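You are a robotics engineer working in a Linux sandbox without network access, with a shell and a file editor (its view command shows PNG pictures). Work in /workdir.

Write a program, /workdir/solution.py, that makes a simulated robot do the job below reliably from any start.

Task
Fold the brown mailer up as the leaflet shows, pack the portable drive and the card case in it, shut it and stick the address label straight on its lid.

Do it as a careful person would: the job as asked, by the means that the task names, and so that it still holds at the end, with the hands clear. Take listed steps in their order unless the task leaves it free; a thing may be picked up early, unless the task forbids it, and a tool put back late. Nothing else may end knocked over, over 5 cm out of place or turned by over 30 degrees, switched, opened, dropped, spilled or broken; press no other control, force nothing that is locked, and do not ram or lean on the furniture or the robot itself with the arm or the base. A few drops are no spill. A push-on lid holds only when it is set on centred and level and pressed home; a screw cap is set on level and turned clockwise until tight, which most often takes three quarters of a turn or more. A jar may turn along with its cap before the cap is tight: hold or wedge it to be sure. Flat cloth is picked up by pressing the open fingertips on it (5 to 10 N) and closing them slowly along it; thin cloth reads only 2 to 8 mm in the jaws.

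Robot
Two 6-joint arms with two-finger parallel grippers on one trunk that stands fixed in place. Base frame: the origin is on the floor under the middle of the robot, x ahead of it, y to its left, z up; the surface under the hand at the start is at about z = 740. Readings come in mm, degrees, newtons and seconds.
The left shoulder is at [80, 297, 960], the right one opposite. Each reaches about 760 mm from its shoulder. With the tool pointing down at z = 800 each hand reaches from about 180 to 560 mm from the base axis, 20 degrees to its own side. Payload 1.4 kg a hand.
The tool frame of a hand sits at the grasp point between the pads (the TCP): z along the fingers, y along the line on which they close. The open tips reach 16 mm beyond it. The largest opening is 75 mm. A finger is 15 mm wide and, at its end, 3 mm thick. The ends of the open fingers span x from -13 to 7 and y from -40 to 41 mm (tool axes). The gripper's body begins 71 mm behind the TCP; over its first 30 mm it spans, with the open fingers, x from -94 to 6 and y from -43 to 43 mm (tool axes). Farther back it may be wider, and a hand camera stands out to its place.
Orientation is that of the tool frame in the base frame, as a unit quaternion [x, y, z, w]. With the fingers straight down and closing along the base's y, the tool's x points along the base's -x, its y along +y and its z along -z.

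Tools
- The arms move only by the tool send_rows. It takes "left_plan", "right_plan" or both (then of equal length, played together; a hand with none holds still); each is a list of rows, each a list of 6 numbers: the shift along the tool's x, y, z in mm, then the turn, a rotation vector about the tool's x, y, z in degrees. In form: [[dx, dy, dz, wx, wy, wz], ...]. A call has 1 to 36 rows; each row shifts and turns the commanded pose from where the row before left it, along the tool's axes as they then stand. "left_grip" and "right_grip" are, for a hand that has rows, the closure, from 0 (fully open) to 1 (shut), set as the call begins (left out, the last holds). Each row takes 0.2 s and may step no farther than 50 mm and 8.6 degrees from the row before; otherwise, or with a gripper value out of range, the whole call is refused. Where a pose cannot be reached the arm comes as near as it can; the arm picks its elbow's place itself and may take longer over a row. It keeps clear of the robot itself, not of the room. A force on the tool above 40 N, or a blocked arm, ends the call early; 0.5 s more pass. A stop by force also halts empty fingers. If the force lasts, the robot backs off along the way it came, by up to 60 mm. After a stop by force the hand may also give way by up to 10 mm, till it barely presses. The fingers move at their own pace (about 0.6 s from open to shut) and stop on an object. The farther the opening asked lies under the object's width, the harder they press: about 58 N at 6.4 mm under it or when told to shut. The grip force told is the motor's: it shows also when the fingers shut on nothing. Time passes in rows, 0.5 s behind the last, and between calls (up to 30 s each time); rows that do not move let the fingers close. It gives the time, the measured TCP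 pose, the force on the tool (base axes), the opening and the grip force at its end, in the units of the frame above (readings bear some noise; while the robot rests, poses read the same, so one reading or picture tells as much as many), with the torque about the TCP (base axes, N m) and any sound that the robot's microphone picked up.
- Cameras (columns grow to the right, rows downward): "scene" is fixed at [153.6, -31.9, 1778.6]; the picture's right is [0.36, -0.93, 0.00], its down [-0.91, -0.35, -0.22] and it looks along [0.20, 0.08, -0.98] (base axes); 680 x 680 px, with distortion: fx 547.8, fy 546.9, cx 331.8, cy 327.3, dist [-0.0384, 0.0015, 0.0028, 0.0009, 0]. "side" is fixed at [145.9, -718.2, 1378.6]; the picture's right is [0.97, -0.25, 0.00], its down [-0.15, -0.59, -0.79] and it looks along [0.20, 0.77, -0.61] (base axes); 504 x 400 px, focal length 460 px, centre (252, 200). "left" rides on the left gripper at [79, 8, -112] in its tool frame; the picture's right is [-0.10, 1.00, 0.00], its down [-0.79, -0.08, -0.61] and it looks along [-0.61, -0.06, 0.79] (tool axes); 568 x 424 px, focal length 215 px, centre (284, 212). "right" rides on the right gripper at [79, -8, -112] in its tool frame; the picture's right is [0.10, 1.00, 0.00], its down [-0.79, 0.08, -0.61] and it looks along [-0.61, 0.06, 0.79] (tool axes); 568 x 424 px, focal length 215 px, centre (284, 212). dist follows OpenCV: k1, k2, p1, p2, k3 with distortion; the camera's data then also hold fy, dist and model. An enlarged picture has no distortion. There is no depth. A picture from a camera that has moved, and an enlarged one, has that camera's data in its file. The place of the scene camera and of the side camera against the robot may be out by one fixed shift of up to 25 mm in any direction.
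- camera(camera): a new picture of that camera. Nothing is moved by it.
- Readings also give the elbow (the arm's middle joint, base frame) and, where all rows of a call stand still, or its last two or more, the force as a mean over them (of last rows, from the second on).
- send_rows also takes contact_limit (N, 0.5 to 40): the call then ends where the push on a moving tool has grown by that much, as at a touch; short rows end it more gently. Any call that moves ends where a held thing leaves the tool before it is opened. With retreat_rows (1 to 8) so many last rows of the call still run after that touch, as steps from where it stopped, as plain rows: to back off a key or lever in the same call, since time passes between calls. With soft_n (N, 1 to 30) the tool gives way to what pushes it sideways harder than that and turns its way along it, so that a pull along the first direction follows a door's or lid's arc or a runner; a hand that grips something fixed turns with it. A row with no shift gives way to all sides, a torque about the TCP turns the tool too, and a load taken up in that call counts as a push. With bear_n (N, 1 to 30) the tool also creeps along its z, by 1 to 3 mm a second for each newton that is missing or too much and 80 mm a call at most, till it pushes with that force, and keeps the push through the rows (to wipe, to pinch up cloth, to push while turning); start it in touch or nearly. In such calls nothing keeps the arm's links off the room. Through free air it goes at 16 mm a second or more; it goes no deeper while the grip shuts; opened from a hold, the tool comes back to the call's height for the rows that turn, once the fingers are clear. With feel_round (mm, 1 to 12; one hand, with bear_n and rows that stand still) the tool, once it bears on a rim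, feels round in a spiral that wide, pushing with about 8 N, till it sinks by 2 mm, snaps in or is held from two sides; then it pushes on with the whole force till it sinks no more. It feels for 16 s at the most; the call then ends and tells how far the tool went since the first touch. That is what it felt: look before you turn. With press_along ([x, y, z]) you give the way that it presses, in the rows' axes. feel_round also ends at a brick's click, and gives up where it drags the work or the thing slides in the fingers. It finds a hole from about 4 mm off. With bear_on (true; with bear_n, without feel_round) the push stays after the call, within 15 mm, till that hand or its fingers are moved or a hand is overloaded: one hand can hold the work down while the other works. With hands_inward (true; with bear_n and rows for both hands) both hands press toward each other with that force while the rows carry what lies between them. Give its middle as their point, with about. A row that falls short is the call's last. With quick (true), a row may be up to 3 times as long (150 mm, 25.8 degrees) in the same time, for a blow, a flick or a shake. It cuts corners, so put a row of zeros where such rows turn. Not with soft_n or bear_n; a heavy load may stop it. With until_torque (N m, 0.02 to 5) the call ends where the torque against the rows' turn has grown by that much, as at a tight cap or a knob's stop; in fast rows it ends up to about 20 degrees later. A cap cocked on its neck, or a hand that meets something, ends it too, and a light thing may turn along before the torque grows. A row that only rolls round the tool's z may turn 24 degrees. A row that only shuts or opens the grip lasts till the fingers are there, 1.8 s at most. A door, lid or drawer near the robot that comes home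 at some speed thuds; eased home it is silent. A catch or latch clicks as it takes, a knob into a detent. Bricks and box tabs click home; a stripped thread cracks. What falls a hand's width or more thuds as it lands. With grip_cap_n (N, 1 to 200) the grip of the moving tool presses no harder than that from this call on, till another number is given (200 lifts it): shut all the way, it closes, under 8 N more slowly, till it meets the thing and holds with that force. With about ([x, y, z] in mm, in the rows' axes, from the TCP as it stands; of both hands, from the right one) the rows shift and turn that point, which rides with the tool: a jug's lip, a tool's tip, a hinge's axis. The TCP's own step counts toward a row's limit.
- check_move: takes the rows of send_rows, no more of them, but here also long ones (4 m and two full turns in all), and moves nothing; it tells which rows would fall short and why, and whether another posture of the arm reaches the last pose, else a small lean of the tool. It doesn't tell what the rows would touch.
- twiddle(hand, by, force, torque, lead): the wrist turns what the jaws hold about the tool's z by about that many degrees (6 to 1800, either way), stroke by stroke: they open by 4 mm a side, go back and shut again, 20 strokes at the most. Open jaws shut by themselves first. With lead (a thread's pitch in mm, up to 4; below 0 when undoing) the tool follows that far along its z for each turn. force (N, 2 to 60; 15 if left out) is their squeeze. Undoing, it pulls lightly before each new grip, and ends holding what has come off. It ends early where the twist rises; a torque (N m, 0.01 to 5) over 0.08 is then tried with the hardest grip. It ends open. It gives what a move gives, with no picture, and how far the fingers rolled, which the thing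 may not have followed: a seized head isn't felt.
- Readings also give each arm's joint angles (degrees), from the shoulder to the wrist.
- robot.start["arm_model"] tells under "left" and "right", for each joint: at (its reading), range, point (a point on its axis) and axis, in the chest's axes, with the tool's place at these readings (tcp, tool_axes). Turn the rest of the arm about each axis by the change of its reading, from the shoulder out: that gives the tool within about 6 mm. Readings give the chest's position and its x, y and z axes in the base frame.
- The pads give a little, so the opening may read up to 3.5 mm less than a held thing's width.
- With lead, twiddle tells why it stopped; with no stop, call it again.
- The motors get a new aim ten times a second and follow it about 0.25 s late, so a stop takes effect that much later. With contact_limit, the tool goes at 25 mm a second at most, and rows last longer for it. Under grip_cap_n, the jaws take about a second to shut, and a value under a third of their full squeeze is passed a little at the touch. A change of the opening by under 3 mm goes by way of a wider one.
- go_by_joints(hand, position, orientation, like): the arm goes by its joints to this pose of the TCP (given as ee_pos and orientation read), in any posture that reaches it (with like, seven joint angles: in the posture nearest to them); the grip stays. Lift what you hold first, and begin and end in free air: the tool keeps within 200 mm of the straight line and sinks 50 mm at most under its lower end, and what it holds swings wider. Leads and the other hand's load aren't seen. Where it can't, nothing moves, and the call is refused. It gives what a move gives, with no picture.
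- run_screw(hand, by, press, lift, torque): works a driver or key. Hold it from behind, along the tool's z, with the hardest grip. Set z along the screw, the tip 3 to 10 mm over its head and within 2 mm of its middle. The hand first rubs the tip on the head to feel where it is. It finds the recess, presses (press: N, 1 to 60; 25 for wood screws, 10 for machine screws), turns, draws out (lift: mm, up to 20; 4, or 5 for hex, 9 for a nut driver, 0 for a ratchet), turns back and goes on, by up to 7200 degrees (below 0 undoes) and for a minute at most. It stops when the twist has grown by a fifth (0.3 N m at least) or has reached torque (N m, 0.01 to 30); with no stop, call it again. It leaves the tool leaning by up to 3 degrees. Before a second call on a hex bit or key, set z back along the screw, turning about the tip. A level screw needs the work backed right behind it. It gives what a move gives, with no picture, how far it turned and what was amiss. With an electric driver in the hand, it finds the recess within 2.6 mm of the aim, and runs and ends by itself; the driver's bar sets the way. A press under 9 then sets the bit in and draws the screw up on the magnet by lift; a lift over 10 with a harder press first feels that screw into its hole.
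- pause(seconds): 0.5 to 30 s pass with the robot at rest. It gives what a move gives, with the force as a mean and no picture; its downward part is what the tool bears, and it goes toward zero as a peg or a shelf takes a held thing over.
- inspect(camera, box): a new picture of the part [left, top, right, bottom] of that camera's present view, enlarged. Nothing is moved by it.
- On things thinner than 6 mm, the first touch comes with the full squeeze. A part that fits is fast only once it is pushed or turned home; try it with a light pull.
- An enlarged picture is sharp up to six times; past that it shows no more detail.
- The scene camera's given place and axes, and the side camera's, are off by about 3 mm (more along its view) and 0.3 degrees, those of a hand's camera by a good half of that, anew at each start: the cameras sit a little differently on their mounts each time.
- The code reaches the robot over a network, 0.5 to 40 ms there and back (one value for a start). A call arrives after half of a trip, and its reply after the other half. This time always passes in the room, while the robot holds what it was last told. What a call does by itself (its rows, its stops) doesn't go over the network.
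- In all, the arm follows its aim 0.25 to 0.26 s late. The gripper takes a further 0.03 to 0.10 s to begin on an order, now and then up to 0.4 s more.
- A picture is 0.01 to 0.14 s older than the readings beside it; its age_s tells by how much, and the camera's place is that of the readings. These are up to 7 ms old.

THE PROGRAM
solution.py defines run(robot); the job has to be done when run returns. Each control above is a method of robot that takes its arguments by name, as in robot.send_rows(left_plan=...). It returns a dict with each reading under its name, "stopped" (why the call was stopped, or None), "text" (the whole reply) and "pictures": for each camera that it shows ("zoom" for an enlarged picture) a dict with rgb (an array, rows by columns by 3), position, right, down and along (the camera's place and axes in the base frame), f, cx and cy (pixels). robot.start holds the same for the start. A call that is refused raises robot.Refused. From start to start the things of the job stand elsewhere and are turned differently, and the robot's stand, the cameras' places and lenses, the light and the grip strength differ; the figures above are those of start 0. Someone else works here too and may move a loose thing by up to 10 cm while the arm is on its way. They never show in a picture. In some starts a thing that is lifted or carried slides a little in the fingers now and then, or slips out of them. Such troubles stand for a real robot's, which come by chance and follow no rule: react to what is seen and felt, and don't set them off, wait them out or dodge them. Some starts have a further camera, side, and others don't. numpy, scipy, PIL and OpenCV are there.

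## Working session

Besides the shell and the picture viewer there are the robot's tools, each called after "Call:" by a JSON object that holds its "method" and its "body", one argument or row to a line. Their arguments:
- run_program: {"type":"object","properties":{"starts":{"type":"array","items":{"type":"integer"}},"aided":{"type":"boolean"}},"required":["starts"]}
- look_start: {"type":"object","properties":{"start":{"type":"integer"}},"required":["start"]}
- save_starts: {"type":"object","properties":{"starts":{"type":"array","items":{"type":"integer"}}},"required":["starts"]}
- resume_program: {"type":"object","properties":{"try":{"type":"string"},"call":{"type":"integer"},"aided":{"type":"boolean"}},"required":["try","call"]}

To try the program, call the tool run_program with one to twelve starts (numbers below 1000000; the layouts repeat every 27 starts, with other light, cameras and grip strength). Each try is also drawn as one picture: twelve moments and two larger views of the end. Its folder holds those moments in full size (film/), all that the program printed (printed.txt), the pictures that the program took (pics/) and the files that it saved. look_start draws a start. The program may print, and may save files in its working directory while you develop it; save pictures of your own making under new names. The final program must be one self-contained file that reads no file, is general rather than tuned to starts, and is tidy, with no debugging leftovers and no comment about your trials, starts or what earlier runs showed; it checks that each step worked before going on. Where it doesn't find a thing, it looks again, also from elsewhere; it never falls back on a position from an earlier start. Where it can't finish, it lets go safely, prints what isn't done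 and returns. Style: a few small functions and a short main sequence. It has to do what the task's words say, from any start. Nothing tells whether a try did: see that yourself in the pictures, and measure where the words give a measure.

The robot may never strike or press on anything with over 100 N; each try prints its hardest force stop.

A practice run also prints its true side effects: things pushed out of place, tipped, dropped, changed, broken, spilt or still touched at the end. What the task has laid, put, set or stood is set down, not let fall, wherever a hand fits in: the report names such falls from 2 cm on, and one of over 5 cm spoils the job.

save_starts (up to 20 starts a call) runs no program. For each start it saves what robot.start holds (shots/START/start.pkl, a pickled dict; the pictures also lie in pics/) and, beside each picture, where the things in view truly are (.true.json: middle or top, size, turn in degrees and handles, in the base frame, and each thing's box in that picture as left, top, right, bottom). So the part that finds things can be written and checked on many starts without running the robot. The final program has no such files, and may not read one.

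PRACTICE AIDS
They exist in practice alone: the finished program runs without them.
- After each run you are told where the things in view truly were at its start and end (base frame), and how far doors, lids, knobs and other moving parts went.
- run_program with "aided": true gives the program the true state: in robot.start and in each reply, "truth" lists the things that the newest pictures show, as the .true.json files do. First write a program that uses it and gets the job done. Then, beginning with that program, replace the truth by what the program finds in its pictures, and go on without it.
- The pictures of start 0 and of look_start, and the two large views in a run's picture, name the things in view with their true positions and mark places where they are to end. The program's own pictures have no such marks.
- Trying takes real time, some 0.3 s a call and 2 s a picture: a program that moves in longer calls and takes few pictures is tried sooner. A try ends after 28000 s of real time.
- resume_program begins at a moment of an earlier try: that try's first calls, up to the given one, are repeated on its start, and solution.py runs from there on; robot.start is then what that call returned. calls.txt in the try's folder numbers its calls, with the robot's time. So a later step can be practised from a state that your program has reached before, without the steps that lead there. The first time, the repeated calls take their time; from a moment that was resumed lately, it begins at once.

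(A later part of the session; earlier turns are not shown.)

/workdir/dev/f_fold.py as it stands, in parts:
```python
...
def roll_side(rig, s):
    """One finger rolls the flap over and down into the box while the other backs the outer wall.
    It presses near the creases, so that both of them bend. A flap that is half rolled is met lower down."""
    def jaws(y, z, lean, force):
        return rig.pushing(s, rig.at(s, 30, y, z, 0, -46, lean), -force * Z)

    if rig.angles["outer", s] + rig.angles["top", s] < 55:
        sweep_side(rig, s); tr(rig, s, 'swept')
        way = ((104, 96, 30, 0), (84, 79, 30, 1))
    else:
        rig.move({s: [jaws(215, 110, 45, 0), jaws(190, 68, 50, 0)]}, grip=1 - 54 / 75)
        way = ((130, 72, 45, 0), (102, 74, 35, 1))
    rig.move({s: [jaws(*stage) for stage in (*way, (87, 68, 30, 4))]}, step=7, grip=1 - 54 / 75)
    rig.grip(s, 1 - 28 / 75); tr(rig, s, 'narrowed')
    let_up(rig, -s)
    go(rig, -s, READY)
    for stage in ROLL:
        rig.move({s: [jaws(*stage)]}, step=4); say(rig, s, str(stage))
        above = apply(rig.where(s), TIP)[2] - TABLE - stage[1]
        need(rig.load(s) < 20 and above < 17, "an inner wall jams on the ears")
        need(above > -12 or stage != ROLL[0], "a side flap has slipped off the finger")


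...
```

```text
truly, at the start (base frame, mm): brown mailer middle [368.0, -25.0, 741.0], turned -89.0 degrees; portable drive middle [479.0, 281.0, 749.0], turned 64.0 degrees; brown mailer inside top [372.0, -25.0, 743.0], turned -89.0 degrees; card case middle [354.0, 359.0, 748.0], turned 172.0 degrees; address label middle [379.0, -401.0, 815.0], turned -73.0 degrees; brown mailer left inner wall middle [365.0, 174.0, 741.0], turned to 0.0 degrees (shut 90.0, open 0.0); brown mailer left wall top middle [366.0, 140.0, 741.0], turned to 0.0 degrees (shut 90.0, open 0.0); brown mailer left outer wall middle [366.0, 105.0, 741.0], turned to 0.0 degrees (shut 90.0, open 0.0); brown mailer left front ear middle [274.0, 96.0, 741.0], turned to -0.0 degrees (shut 90.0, open 0.0); brown mailer left back ear middle [458.0, 99.0, 741.0], turned to 0.0 degrees (shut 90.0, open 0.0); brown mailer right front ear middle [278.0, -148.0, 741.0], turned to -0.0 degrees (shut 90.0, open 0.0); brown mailer right outer wall middle [369.0, -155.0, 741.0], turned to 0.0 degrees (shut 90.0, open 0.0); brown mailer right wall top middle [370.0, -190.0, 741.0], turned to 0.0 degrees (shut 90.0, open 0.0); brown mailer front wall middle [275.0, -26.0, 741.0], turned to 0.0 degrees (shut 90.0, open 0.0); brown mailer right inner wall middle [370.0, -224.0, 741.0], turned to 0.0 degrees (shut 90.0, open 0.0); brown mailer left lid wing middle [552.0, 88.0, 741.0], turned to 0.0 degrees (shut 90.0, open 0.0)
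truly, at the end (base frame, mm): brown mailer middle [493.0, -22.0, 741.0], turned -78.0 degrees; portable drive middle [504.0, -46.0, 752.0], turned 12.0 degrees; brown mailer inside top [497.0, -21.0, 743.0], turned -78.0 degrees; card case middle [489.0, 13.0, 751.0], turned -168.0 degrees; address label middle [504.0, -40.0, 804.0], turned -80.0 degrees; brown mailer right wall top middle [512.0, -115.0, 805.0], turned to 80.9 degrees (shut 90.0, open 0.0); brown mailer left wall top middle [474.0, 72.0, 805.0], turned to 85.1 degrees (shut 90.0, open 0.0); brown mailer right front ear middle [476.0, -122.0, 774.0], turned to 89.5 degrees (shut 90.0, open 0.0); label feeder middle [415.0, -390.0, 777.0], turned -73.0 degrees; brown mailer right outer wall middle [513.0, -118.0, 773.0], turned to 89.6 degrees (shut 90.0, open 0.0); brown mailer left outer wall middle [474.0, 75.0, 773.0], turned to 89.6 degrees (shut 90.0, open 0.0); brown mailer left back ear middle [507.0, 78.0, 771.0], turned to 89.6 degrees (shut 90.0, open 0.0); brown mailer right inner wall middle [512.0, -111.0, 775.0], turned to 98.4 degrees (shut 90.0, open 0.0); brown mailer left inner wall middle [475.0, 68.0, 774.0], turned to 94.2 degrees (shut 90.0, open 0.0); brown mailer right lid wing middle [510.0, -102.0, 779.0], turned to 101.9 degrees (shut 90.0, open 0.0); brown mailer left lid wing middle [477.0, 60.0, 779.0], turned to 98.6 degrees (shut 90.0, open 0.0)
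truly, parts that move: brown mailer left inner wall turns from 90 (shut) to 0 (open) degrees: 0 at the start, -0.1 to 111.6 on the way, 94.2 at the end; brown mailer left wall top turns from 90 (shut) to 0 (open) degrees: 0 at the start, -5.1 to 88.9 on the way, 85.1 at the end; brown mailer left outer wall turns from 90 (shut) to 0 (open) degrees: 0 at the start, -0.1 to 90.4 on the way, 89.6 at the end; brown mailer left front ear turns from 90 (shut) to 0 (open) degrees: -0 at the start, -14.1 to 137.1 on the way, 89.5 at the end; brown mailer left back ear turns from 90 (shut) to 0 (open) degrees: 0 at the start, -18.4 to 136.4 on the way, 89.6 at the end; brown mailer right front ear turns from 90 (shut) to 0 (open) degrees: -0 at the start, -14.1 to 138.1 on the way, 89.5 at the end; brown mailer right outer wall turns from 90 (shut) to 0 (open) degrees: 0 at the start, -2.1 to 91.5 on the way, 89.6 at the end; brown mailer right wall top turns from 90 (shut) to 0 (open) degrees: 0 at the start, -3.4 to 83.1 on the way, 80.9 at the end
done: calls 1053 t=1624 real 2112 cpu 70

start 99: the program ran to its end; ended at 1622 s after 1071 calls; force stops 0; side effects: none; picture: runs/089_start99/film.png
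truly, at the start (base frame, mm): brown mailer middle [282.0, -119.0, 741.0], turned -95.0 degrees; portable drive middle [401.0, 221.0, 749.0], turned 125.0 degrees; brown mailer inside top [286.0, -120.0, 743.0], turned -95.0 degrees; card case middle [289.0, 329.0, 748.0], turned 128.0 degrees; address label middle [491.0, -303.0, 815.0], turned -124.0 degrees; brown mailer back wall middle [375.0, -127.0, 741.0], turned to -0.0 degrees (shut 90.0, open 0.0); brown mailer front wall middle [189.0, -112.0, 741.0], turned to 0.0 degrees (shut 90.0, open 0.0); brown mailer left outer wall middle [292.0, 10.0, 741.0], turned to 0.0 degrees (shut 90.0, open 0.0); brown mailer right outer wall middle [271.0, -249.0, 741.0], turned to 0.0 degrees (shut 90.0, open 0.0); brown mailer left inner wall middle [297.0, 79.0, 741.0], turned to 0.0 degrees (shut 90.0, open 0.0); brown mailer left back ear middle [383.0, -5.0, 741.0], turned to 0.0 degrees (shut 90.0, open 0.0); brown mailer left wall top middle [295.0, 45.0, 741.0], turned to 0.0 degrees (shut 90.0, open 0.0); brown mailer right back ear middle [363.0, -249.0, 741.0], turned to 0.0 degrees (shut 90.0, open 0.0); brown mailer lid middle [466.0, -134.0, 741.0], turned to -0.0 degrees (shut 90.0, open 0.0); brown mailer left front ear middle [200.0, 10.0, 741.0], turned to -0.0 degrees (shut 90.0, open 0.0); brown mailer right wall top middle [269.0, -284.0, 741.0], turned to 0.0 degrees (shut 90.0, open 0.0)
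truly, at the end (base frame, mm): brown mailer middle [492.0, -26.0, 741.0], turned -79.0 degrees; brown mailer inside top [496.0, -25.0, 743.0], turned -79.0 degrees; card case middle [496.0, 9.0, 751.0], turned -169.0 degrees; address label middle [497.0, -48.0, 804.0], turned -80.0 degrees; label feeder middle [523.0, -324.0, 777.0], turned -124.0 degrees; brown mailer right wall top middle [510.0, -119.0, 805.0], turned to 80.6 degrees (shut 90.0, open 0.0); brown mailer left wall top middle [475.0, 68.0, 805.0], turned to 82.0 degrees (shut 90.0, open 0.0); brown mailer right front ear middle [474.0, -126.0, 774.0], turned to 89.5 degrees (shut 90.0, open 0.0); brown mailer right outer wall middle [511.0, -123.0, 773.0], turned to 89.6 degrees (shut 90.0, open 0.0); brown mailer left outer wall middle [474.0, 71.0, 773.0], turned to 89.6 degrees (shut 90.0, open 0.0); brown mailer right inner wall middle [510.0, -116.0, 775.0], turned to 98.7 degrees (shut 90.0, open 0.0); brown mailer left back ear middle [507.0, 74.0, 771.0], turned to 89.6 degrees (shut 90.0, open 0.0); brown mailer left inner wall middle [475.0, 64.0, 774.0], turned to 97.3 degrees (shut 90.0, open 0.0); brown mailer right lid wing middle [508.0, -107.0, 779.0], turned to 100.9 degrees (shut 90.0, open 0.0); brown mailer left lid wing middle [477.0, 56.0, 779.0], turned to 99.6 degrees (shut 90.0, open 0.0); brown mailer left front ear middle [438.0, 61.0, 774.0], turned to 89.5 degrees (shut 90.0, open 0.0)
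truly, parts that move: brown mailer back wall turns from 90 (shut) to 0 (open) degrees: -0 at the start, -0.1 to 98.5 on the way, 91.2 at the end; brown mailer front wall turns from 90 (shut) to 0 (open) degrees: 0 at the start, 0 to 142.6 on the way, 83.9 at the end; brown mailer left outer wall turns from 90 (shut) to 0 (open) degrees: 0 at the start, -0.1 to 90.4 on the way, 89.6 at the end; brown mailer right outer wall turns from 90 (shut) to 0 (open) degrees: 0 at the start, -0.8 to 91.8 on the way, 89.6 at the end; brown mailer left inner wall turns from 90 (shut) to 0 (open) degrees: 0 at the start, -0.6 to 135.9 on the way, 97.3 at the end; brown mailer left back ear turns from 90 (shut) to 0 (open) degrees: 0 at the start, -14.7 to 135.5 on the way, 89.6 at the end; brown mailer left wall top turns from 90 (shut) to 0 (open) degrees: 0 at the start, -5.1 to 84.1 on the way, 82 at the end; brown mailer right back ear turns from 90 (shut) to 0 (open) degrees: 0 at the start, -14.7 to 135.8 on the way, 89.6 at the end
done: calls 1071 t=1621 real 2124 cpu 69

start 92: the program ran to its end; ended at 1435 s after 912 calls; force stops 0; side effects: none; picture: runs/089_start92/film.png
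truly, at the start (base frame, mm): brown mailer middle [416.0, -71.0, 741.0], turned -68.0 degrees; portable drive middle [424.0, 233.0, 749.0], turned 61.0 degrees; brown mailer inside top [420.0, -69.0, 743.0], turned -68.0 degrees; card case middle [323.0, 293.0, 748.0], turned 60.0 degrees; address label middle [595.0, -437.0, 815.0], turned -61.0 degrees; brown mailer left inner wall middle [343.0, 114.0, 741.0], turned to 0.0 degrees (shut 90.0, open 0.0); brown mailer front wall middle [330.0, -105.0, 741.0], turned to 0.0 degrees (shut 90.0, open 0.0); brown mailer left wall top middle [355.0, 82.0, 741.0], turned to 0.0 degrees (shut 90.0, open 0.0); brown mailer left outer wall middle [368.0, 50.0, 741.0], turned to 0.0 degrees (shut 90.0, open 0.0); brown mailer left front ear middle [286.0, 9.0, 741.0], turned to -0.0 degrees (shut 90.0, open 0.0); brown mailer right front ear middle [376.0, -218.0, 741.0], turned to -0.0 degrees (shut 90.0, open 0.0); brown mailer left back ear middle [456.0, 77.0, 741.0], turned to 0.0 degrees (shut 90.0, open 0.0); brown mailer right outer wall middle [464.0, -192.0, 741.0], turned to 0.0 degrees (shut 90.0, open 0.0); brown mailer right wall top middle [477.0, -224.0, 741.0], turned to 0.0 degrees (shut 90.0, open 0.0); brown mailer back wall middle [503.0, -36.0, 741.0], turned to -0.0 degrees (shut 90.0, open 0.0); brown mailer right inner wall middle [490.0, -256.0, 741.0], turned to 0.0 degrees (shut 90.0, open 0.0)
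truly, at the end (base frame, mm): brown mailer middle [494.0, -24.0, 741.0], turned -78.0 degrees; portable drive middle [508.0, -48.0, 752.0], turned 12.0 degrees; brown mailer inside top [498.0, -23.0, 743.0], turned -78.0 degrees; card case middle [490.0, 11.0, 751.0], turned 11.0 degrees; address label middle [504.0, -42.0, 804.0], turned -79.0 degrees; brown mailer right wall top middle [513.0, -117.0, 805.0], turned to 79.4 degrees (shut 90.0, open 0.0); brown mailer left wall top middle [475.0, 69.0, 805.0], turned to 79.3 degrees (shut 90.0, open 0.0); brown mailer right front ear middle [476.0, -125.0, 775.0], turned to 89.5 degrees (shut 90.0, open 0.0); brown mailer right outer wall middle [513.0, -121.0, 773.0], turned to 89.7 degrees (shut 90.0, open 0.0); brown mailer left outer wall middle [474.0, 72.0, 773.0], turned to 89.7 degrees (shut 90.0, open 0.0); brown mailer left back ear middle [508.0, 76.0, 771.0], turned to 89.6 degrees (shut 90.0, open 0.0); brown mailer right inner wall middle [512.0, -114.0, 775.0], turned to 99.9 degrees (shut 90.0, open 0.0); brown mailer left inner wall middle [476.0, 65.0, 775.0], turned to 99.9 degrees (shut 90.0, open 0.0); brown mailer right lid wing middle [511.0, -105.0, 779.0], turned to 100.1 degrees (shut 90.0, open 0.0); brown mailer left lid wing middle [478.0, 56.0, 779.0], turned to 101.9 degrees (shut 90.0, open 0.0); brown mailer left front ear middle [438.0, 62.0, 775.0], turned to 89.5 degrees (shut 90.0, open 0.0)
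truly, parts that move: brown mailer left inner wall turns from 90 (shut) to 0 (open) degrees: 0 at the start, -0.1 to 111.3 on the way, 99.9 at the end; brown mailer front wall turns from 90 (shut) to 0 (open) degrees: 0 at the start, 0 to 144.1 on the way, 83.8 at the end; brown mailer left wall top turns from 90 (shut) to 0 (open) degrees: 0 at the start, -0.5 to 89.3 on the way, 79.3 at the end; brown mailer left outer wall turns from 90 (shut) to 0 (open) degrees: 0 at the start, -0.1 to 90.5 on the way, 89.7 at the end; brown mailer left front ear turns from 90 (shut) to 0 (open) degrees: -0 at the start, -21.7 to 138.8 on the way, 89.5 at the end; brown mailer right front ear turns from 90 (shut) to 0 (open) degrees: -0 at the start, -21.7 to 138.2 on the way, 89.5 at the end; brown mailer left back ear turns from 90 (shut) to 0 (open) degrees: 0 at the start, -12.1 to 135.4 on the way, 89.6 at the end; brown mailer right outer wall turns from 90 (shut) to 0 (open) degrees: 0 at the start, -1.2 to 92.1 on the way, 89.7 at the end
done: calls 912 t=1434 real 1838 cpu 60

start 82: the program ran to its end; ended at 1583 s after 1071 calls; force stops 1, the hardest at 40 N; side effects: none; picture: runs/089_start82/film.png
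truly, at the start (base frame, mm): brown mailer middle [344.0, -11.0, 741.0], turned -120.0 degrees; portable drive middle [437.0, 258.0, 749.0], turned 163.0 degrees; brown mailer inside top [347.0, -13.0, 743.0], turned -120.0 degrees; card case middle [556.0, 289.0, 748.0], turned 151.0 degrees; address label middle [480.0, -385.0, 815.0], turned -72.0 degrees; brown mailer left front ear middle [326.0, 141.0, 741.0], turned to -0.0 degrees (shut 90.0, open 0.0); brown mailer front wall middle [264.0, 36.0, 741.0], turned to 0.0 degrees (shut 90.0, open 0.0); brown mailer left outer wall middle [409.0, 102.0, 741.0], turned to 0.0 degrees (shut 90.0, open 0.0); brown mailer right outer wall middle [278.0, -123.0, 741.0], turned to 0.0 degrees (shut 90.0, open 0.0); brown mailer left wall top middle [427.0, 132.0, 741.0], turned to 0.0 degrees (shut 90.0, open 0.0); brown mailer right wall top middle [261.0, -153.0, 741.0], turned to 0.0 degrees (shut 90.0, open 0.0); brown mailer right back ear middle [361.0, -163.0, 741.0], turned to 0.0 degrees (shut 90.0, open 0.0); brown mailer left inner wall middle [444.0, 161.0, 741.0], turned to 0.0 degrees (shut 90.0, open 0.0); brown mailer right inner wall middle [243.0, -183.0, 741.0], turned to 0.0 degrees (shut 90.0, open 0.0); brown mailer right front ear middle [203.0, -70.0, 741.0], turned to -0.0 degrees (shut 90.0, open 0.0); brown mailer back wall middle [424.0, -58.0, 741.0], turned to -0.0 degrees (shut 90.0, open 0.0)
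truly, at the end (base frame, mm): brown mailer middle [488.0, -26.0, 741.0], turned -79.0 degrees; portable drive middle [498.0, -48.0, 752.0], turned -167.0 degrees; brown mailer inside top [492.0, -25.0, 743.0], turned -79.0 degrees; card case middle [486.0, 7.0, 751.0], turned -170.0 degrees; address label middle [500.0, -45.0, 804.0], turned -80.0 degrees; label feeder middle [516.0, -374.0, 777.0], turned -72.0 degrees; brown mailer right wall top middle [506.0, -119.0, 805.0], turned to 78.9 degrees (shut 90.0, open 0.0); brown mailer left wall top middle [470.0, 68.0, 805.0], turned to 79.6 degrees (shut 90.0, open 0.0); brown mailer right front ear middle [470.0, -126.0, 775.0], turned to 89.5 degrees (shut 90.0, open 0.0); brown mailer right outer wall middle [507.0, -122.0, 773.0], turned to 89.7 degrees (shut 90.0, open 0.0); brown mailer left outer wall middle [470.0, 71.0, 773.0], turned to 89.6 degrees (shut 90.0, open 0.0); brown mailer left back ear middle [503.0, 74.0, 771.0], turned to 89.6 degrees (shut 90.0, open 0.0); brown mailer right inner wall middle [506.0, -115.0, 775.0], turned to 100.3 degrees (shut 90.0, open 0.0); brown mailer left inner wall middle [471.0, 64.0, 775.0], turned to 99.7 degrees (shut 90.0, open 0.0); brown mailer right lid wing middle [504.0, -106.0, 779.0], turned to 101.7 degrees (shut 90.0, open 0.0); brown mailer left lid wing middle [473.0, 56.0, 779.0], turned to 100.3 degrees (shut 90.0, open 0.0)
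truly, parts that move: brown mailer left front ear turns from 90 (shut) to 0 (open) degrees: -0 at the start, -18.7 to 135.8 on the way, 89.5 at the end; brown mailer front wall turns from 90 (shut) to 0 (open) degrees: 0 at the start, 0 to 143 on the way, 83.8 at the end; brown mailer left outer wall turns from 90 (shut) to 0 (open) degrees: 0 at the start, -0.1 to 90.4 on the way, 89.6 at the end; brown mailer right outer wall turns from 90 (shut) to 0 (open) degrees: 0 at the start, -3.5 to 91.2 on the way, 89.7 at the end; brown mailer left wall top turns from 90 (shut) to 0 (open) degrees: 0 at the start, -1.1 to 88.3 on the way, 79.6 at the end; brown mailer right wall top turns from 90 (shut) to 0 (open) degrees: 0 at the start, -3.5 to 81.1 on the way, 78.9 at the end; brown mailer right back ear turns from 90 (shut) to 0 (open) degrees: 0 at the start, -19.7 to 137 on the way, 89.6 at the end; brown mailer left inner wall turns from 90 (shut) to 0 (open) degrees: 0 at the start, -0.1 to 112.2 on the way, 99.7 at the end
Backing off, as stopped in row 18 (left hand): the force on the tool passed its limit at 40 N (the readings are from after the stop); the commanded pose is now the measured one.
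done: calls 1071 t=1583 real 2008 cpu 70
```

```bash
cd /workdir; cp -r dev dev_089; for d in runs/089_start*; do echo "## ${d##*_}" $(grep -E "swept|narrowed|close_sides/close_side|flatten_side q" $d/log.txt | head -14 | sed -E 's/F\[[^]]*\] w\[[^]]*\] +box [-0-9 ]*err [-0-9 ]*//; s/look (close_sides.close_side|[a-z_]*.flatten_side) q[0-9.]* box [-0-9 ]*/B /; s/err [-0-9 ]*//; s/[a-zA-Z]+=[0-9-]+\(seen [0-9-]+\) ?//g; s/ (be|fe)[LR]=[0-9]+//g; s/^[0-9]+ +//; s/swept/S/; s/narrowed/N/' | paste -sd'|' | cut -c1-330); done; grep -E "passed its limit|^  F " runs/089_start*/log.txt | grep -v '>>' | cut -c10-130; grep -E "in box|left on feeder|on lid" runs/089_start*/log.txt | sed 's/runs.089_start//; s/.log.txt//' | cut -c1-120
```

```text
## start100 B iR=20 tR=3 |B iR=9 |S iR=28 tR=12 oR=63 |N tR=47 iR=36 oR=91 |B iL=11 |B iL=25 |B iL=12 |S iL=37 tL=10 |N tL=18 iL=73 oL=90
## start106 B |B iR=7 |S iR=22 tR=13 oR=65 back=78 |N tR=49 iR=29 oR=91 |B iL=22 |B iL=10 |S iL=32 tL=11 |N tL=21 iL=65 oL=90
## start81 B |B iR=9 |S iR=36 tR=16 oR=57 |N tR=25 iR=56 oR=91 |B iL=22 |B iL=10 |S iL=31 tL=12 |N tL=35 iL=44 oL=90
## start82 B iR=22 |B iR=11 |S iR=35 tR=11 oR=62 |N tR=26 iR=64 oR=91 |B iL=11 |B iL=16 |S iL=29 tL=8 oL=66 |N tL=41 iL=41 oL=90
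## start83 B iR=25 tR=3 |B iR=11 tR=1 |S iR=39 tR=12 oR=58 |N tR=18 iR=72 oR=91 |B iL=13 |S iL=25 tL=8 oL=67 |N tL=44 iL=37 oL=90
## start87 B iR=19 |B iR=9 |S iR=27 tR=12 oR=64 |N tR=45 iR=36 oR=91 |B iL=27 |B |S iL=40 tL=10 oL=60 |N tL=14 iL=81 oL=90
## start88 B iR=40 |B iR=15 |S oR=4 |N iR=25 |S oR=8 |N |S oR=11 |N |S iR=64 tR=11 oR=45 |N iR=14 tR=5 front=81 oR=94 |N tR=13 iR=77 oR=91 |B iL=13 |B iL=24 |B
## start91 B |B iR=6 |S iR=20 tR=16 oR=65 |N tR=58 iR=28 oR=92 |B iL=4 |B iL=22 |B iL=10 |S iL=30 tL=12 oL=63 |N tL=44 iL=41 oL=90
## start92 B iR=18 |B iR=8 |S iR=24 tR=12 oR=65 |N tR=49 iR=33 oR=91 |B iL=15 |S iL=26 tL=8 oL=67 |N tL=52 iL=40 oL=90
## start95 B iR=18 tR=3 |S iR=32 tR=12 oR=63 back=80 |N tR=20 iR=74 oR=91 |B iL=11 |B iL=20 |S iL=35 tL=9 oL=62 |N tL=16 iL=75 oL=90
## start96 B iR=23 |B iR=11 |S iR=32 tR=11 oR=63 |N tR=41 iR=47 oR=91 |B iL=5 |B iL=21 |B iL=12 |S iL=32 tL=9 oL=64 |N tL=43 iL=44 oL=90
## start99 B iR=18 |B iR=8 |S iR=24 tR=12 oR=65 |N tR=45 iR=33 oR=91 |B iL=12 |B iL=23 |B iL=12 |S iL=35 tL=9 |N tL=15 iL=77 oL=90
start106/log.txt:  TXT 202 lift_back/pinch_wing stopped in row 1 (right hand): the force on the tool passed its limit at 
start82/log.txt:  TXT 453 turn_ears/turn_ear stopped in row 18 (left hand): the force on the tool passed its limit at 40 
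start82/log.txt:  F 784 latch_side/dwell [ 2  1 35] [0 0 1]
start88/log.txt:  TXT 67 set_aside/carry stopped in row 3 (left hand): the force on the tool passed its limit at 40 N (th
start88/log.txt:  TXT 77 set_aside/carry stopped in row 3 (left hand): the force on the tool passed its limit at 40 N (th
100:801 drive in box 0.94 [370.9 -48.5  -6.3] true ([368.0, -50.0, 752.0], -6.0)
100:821 card case in box 0.89 [377.2  12.   -6.3] true ([375.0, 13.0, 751.0], -7.0)
100:980 label left on feeder 0.06 [ 505.5 -351.5  -10. ] true ([448.0, -328.0, 875.0], -98.0)
100:1033 label on lid 0.77 [-1.9  2.  -2. ] true ([499.0, -45.0, 804.0], -80.0)
106:760 drive in box 0.96 [373.4 -48.5  -4.1] true ([371.0, -49.0, 752.0], 176.0)
106:781 card case in box 0.92 [376.5  13.6  -4.1] true ([374.0, 13.0, 751.0], -4.0)
106:938 label left on feeder -0.03 [ 404.6 -479.6  -34. ] true ([357.0, -449.0, 868.0], -117.0)
106:992 label on lid 0.77 [ 3.9  1.3 -1. ] true ([502.0, -44.0, 804.0], -81.0)
81:944 drive in box 0.96 [369.9 -50.6  -5.1] true ([367.0, -51.0, 752.0], 175.0)
81:964 card case in box 0.93 [374.8  16.9  -5.1] true ([372.0, 15.0, 751.0], 175.0)
81:1123 label left on feeder 0.01 [ 462.  -306.8  -31. ] true ([411.0, -280.0, 867.0], -114.0)
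81:1177 label on lid 0.78 [ 6.  -0.7 -2. ] true ([503.0, -45.0, 804.0], -80.0)
82:838 drive in box 0.96 [366.6 -46.6  -4.6] true ([364.0, -49.0, 752.0], 177.0)
82:859 card case in box 0.89 [375.8  13.6  -4.6] true ([372.0, 12.0, 751.0], 175.0)
82:1017 label left on feeder -0.27 [ 495.5 -383.2    1. ] true ([446.0, -397.0, 869.0], -72.0)
82:1071 label on lid 0.78 [ 7.3  0.6 -3. ] true ([500.0, -45.0, 804.0], -80.0)
83:850 drive in box 0.96 [377.  -49.2  -0.6] true ([373.0, -52.0, 752.0], -1.0)
83:870 card case in box 0.93 [374.9  11.8  -6.6] true ([373.0, 9.0, 751.0], -7.0)
83:1029 label left on feeder -0.14 [ 459.4 -303.4   22. ] true ([413.0, -332.0, 871.0], -59.0)
83:1083 label on lid 0.78 [6.6 4.  1. ] true ([502.0, -41.0, 804.0], -78.0)
87:866 drive in box 0.96 [370.6 -49.6  -3.1] true ([368.0, -50.0, 752.0], -4.0)
87:887 card case in box 0.86 [375.    9.1  -3.1] true ([374.0, 11.0, 751.0], -4.0)
87:1047 label left on feeder -0.16 [ 442.7 -387.3   11. ] true ([390.0, -415.0, 870.0], -71.0)
87:1101 label on lid 0.75 [ 1.4  0.  -1. ] true ([499.0, -47.0, 804.0], -80.0)
88:997 drive in box 0.96 [381.2 -47.5   2.1] true ([380.0, -46.0, 752.0], 1.0)
88:1019 card case in box 0.81 [382.3  13.4   3.1] true ([379.0, 14.0, 751.0], 2.0)
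88:1263 label left on feeder -0.15 [ 430.7 -430.2    5. ] true ([379.0, -402.0, 870.0], -105.0)
88:1315 label on lid 0.76 [-2.1  3.3 -1. ] true ([497.0, -39.0, 804.0], -80.0)
91:852 drive in box 0.96 [365.5 -46.4  -2.7] true ([366.0, -47.0, 752.0], -3.0)
91:871 card case in box 0.94 [373.5  13.   -3.7] true ([372.0, 13.0, 751.0], 176.0)
91:1026 label left on feeder -0.25 [ 538.1 -412.1  -16. ] true ([484.0, -396.0, 871.0], -89.0)
91:1079 label on lid 0.77 [ 1.9  4.  -1. ] true ([499.0, -39.0, 804.0], -79.0)
92:681 drive in box 0.96 [373.6 -54.9  -3.3] true ([373.0, -54.0, 752.0], -2.0)
92:701 card case in box 0.93 [374.1  10.6  -1.3] true ([373.0, 11.0, 751.0], -2.0)
92:858 label left on feeder -0.07 [ 609.5 -427.4   29. ] true ([559.0, -454.0, 874.0], -61.0)
92:912 label on lid 0.77 [5.9 3.4 0. ] true ([504.0, -42.0, 804.0], -79.0)
95:711 drive in box 0.96 [373.9 -51.4  -8.8] true ([370.0, -50.0, 752.0], -9.0)
95:727 card case in box 0.93 [379.8   9.  -13.8] true ([377.0, 9.0, 751.0], -13.0)
95:880 label left on feeder -0.20 [ 616.5 -438.8  -37. ] true ([573.0, -406.0, 872.0], -118.0)
95:934 label on lid 0.74 [3.2 1.9 0. ] true ([502.0, -43.0, 804.0], -79.0)
96:823 drive in box 0.96 [368.2 -50.8  -6.5] true ([364.0, -50.0, 752.0], -6.0)
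96:843 card case in box 0.95 [373.9  13.8  -5.5] true ([371.0, 15.0, 751.0], 174.0)
96:999 label left on feeder -0.18 [ 390.9 -402.2    0. ] true ([342.0, -414.0, 869.0], -74.0)
96:1053 label on lid 0.69 [ 6.  4. -2.] true ([504.0, -40.0, 804.0], -80.0)
99:837 drive in box 0.92 [371.  -50.9  -8.7] true ([368.0, -52.0, 752.0], 172.0)
99:856 card case in box 0.86 [379.2   8.   -8.7] true ([377.0, 8.0, 751.0], 171.0)
99:1017 label left on feeder 0.17 [ 504.8 -313.3  -35. ] true ([454.0, -283.0, 867.0], -126.0)
99:1071 label on lid 0.79 [ 1.5 -3.9 -1. ] true ([497.0, -48.0, 804.0], -80.0)
```

View /workdir/runs/089_start99/film.png

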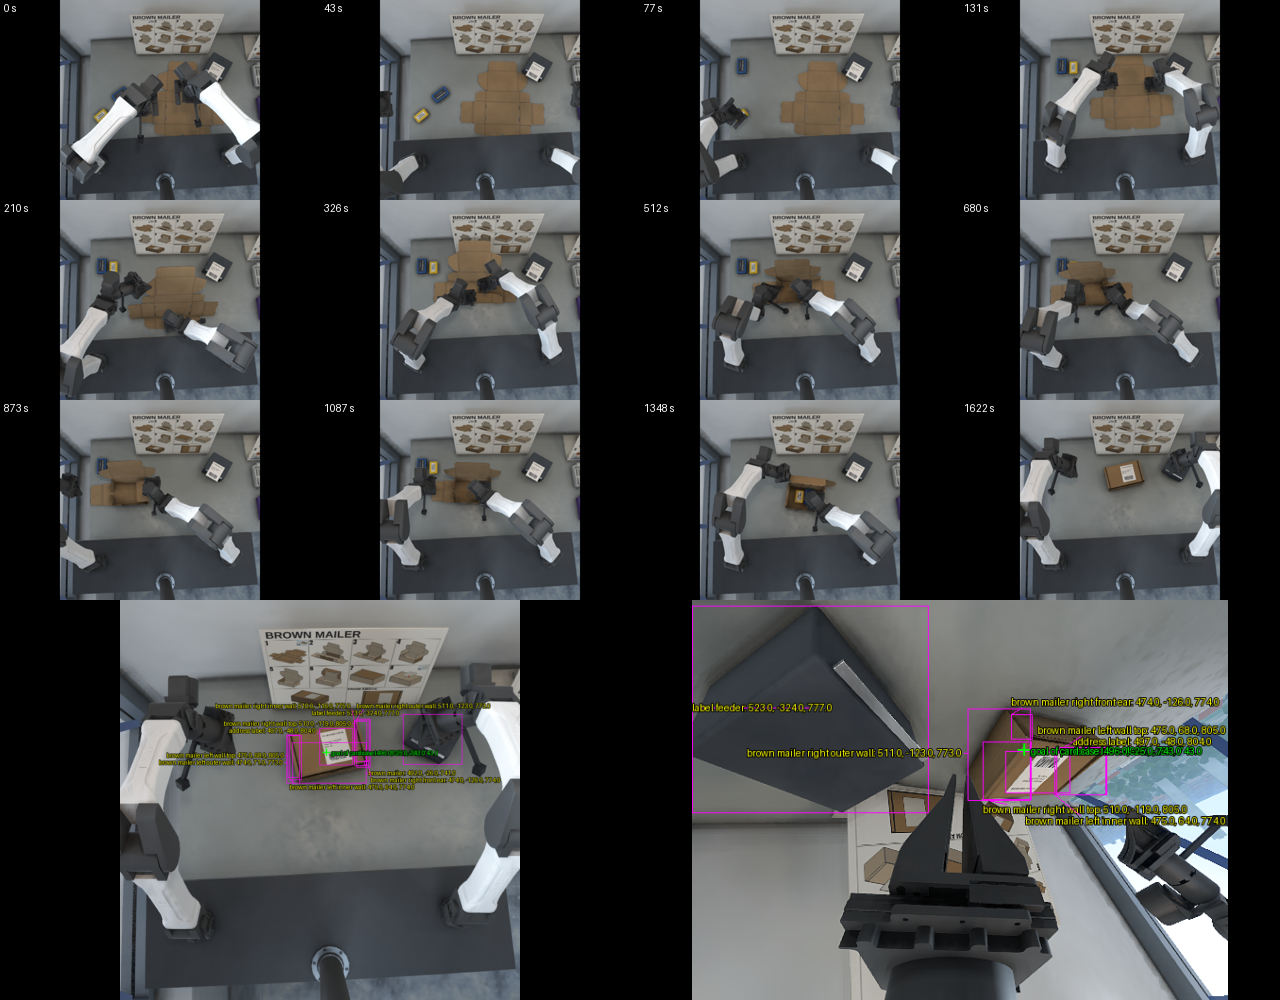

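```bash
cd /workdir && ls && wc -l dev/*.py && cat build.py
```

```text
blocks.pkl
build.py
cal.pkl
cala.pkl
calb.pkl
dev
dev_089
dev_ctx12
dev_ctx14
dev_ctx15
dev_ctx8
ed.py
geo.py
leaf.pkl
lg.sh
m.png
m2.png
mk.sh
mont.py
p.sh
pics
rect.py
runs
shots
show.py
solution.py
start0
t.py
t2.py
t3.py
tab.py
v.py
   188 dev/a_geom.py
   216 dev/b_see.py
     8 dev/blockeval.py
    21 dev/blockset.py
   176 dev/c_arm.py
    27 dev/calfit.py
    18 dev/calset.py
   235 dev/d_rig.py
    93 dev/design.py
    35 dev/dry.py
    11 dev/e1.py
    22 dev/e2.py
    34 dev/e3.py
    15 dev/e3b.py
    23 dev/e4.py
    21 dev/e5.py
    23 dev/e6.py
   317 dev/e_bench.py
    21 dev/evalsee.py
   313 dev/f_fold.py
   269 dev/g_lid.py
    19 dev/h_main.py
    20 dev/l1.py
    18 dev/l2.py
    23 dev/l3.py
    11 dev/lab.py
    70 dev/lib0.py
    93 dev/mock.py
    11 dev/p1.py
     9 dev/p2.py
     8 dev/reach.py
    20 dev/refit.py
    32 dev/s1.py
    42 dev/s2.py
     6 dev/s3.py
    21 dev/stages.py
    34 dev/util.py
    21 dev/x1.py
    23 dev/x2.py
    23 dev/x3.py
    15 dev/x4.py
    35 dev/x5.py
    52 dev/x6.py
    34 dev/x7.py
    16 dev/x8.py
     8 dev/x9.py
    14 dev/y1.py
    26 dev/y2.py
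    22 dev/y3.py
    19 dev/y4.py
    18 dev/y5.py
    17 dev/y6.py
    27 dev/z1.py
    17 dev/z2.py
   103 dev/z_dev.py
  3013 total
"""build.py [until=N] [trace=0] [from=RUN:START/CK] [exp=name]: development build; build.py final: the program alone"""
import sys,glob,pickle,re
core=''.join(open(f).read() for f in sorted(glob.glob('/workdir/dev/[a-h]_*.py')))
if sys.argv[1:]==['final']: open('/workdir/solution.py','w').write(re.sub(r'; (tr|ck|say|peek|keep)\(.*','',core))
else:
    o=dict(a.split('=') for a in sys.argv[1:]); res={}
    for item in filter(None,o.get('from','').split(',')):
        r,c=item.split('/'); r,st=(r.split(':')+[''])[:2]
        d=glob.glob('/workdir/runs/%03d_start%s'%(int(r),st or '*'))[0]; res[st]=f'{d}/ck_{c}.pkl'; k=pickle.load(open(res[st],'rb')); print('resume',d.split('/')[-1],'call',k['n'],'job',k['job'])
    open('/workdir/solution.py','w').write(core+f'\nRESUMES={res!r}\nUNTIL={o.get("until",99)}\nMAXFAIL={o.get("fails",3)}\nTRACE={o.get("trace",1)}\n'+open('/workdir/dev/z_dev.py').read()+(open(f'/workdir/dev/{o["exp"]}.py').read() if 'exp' in o else ''))
```

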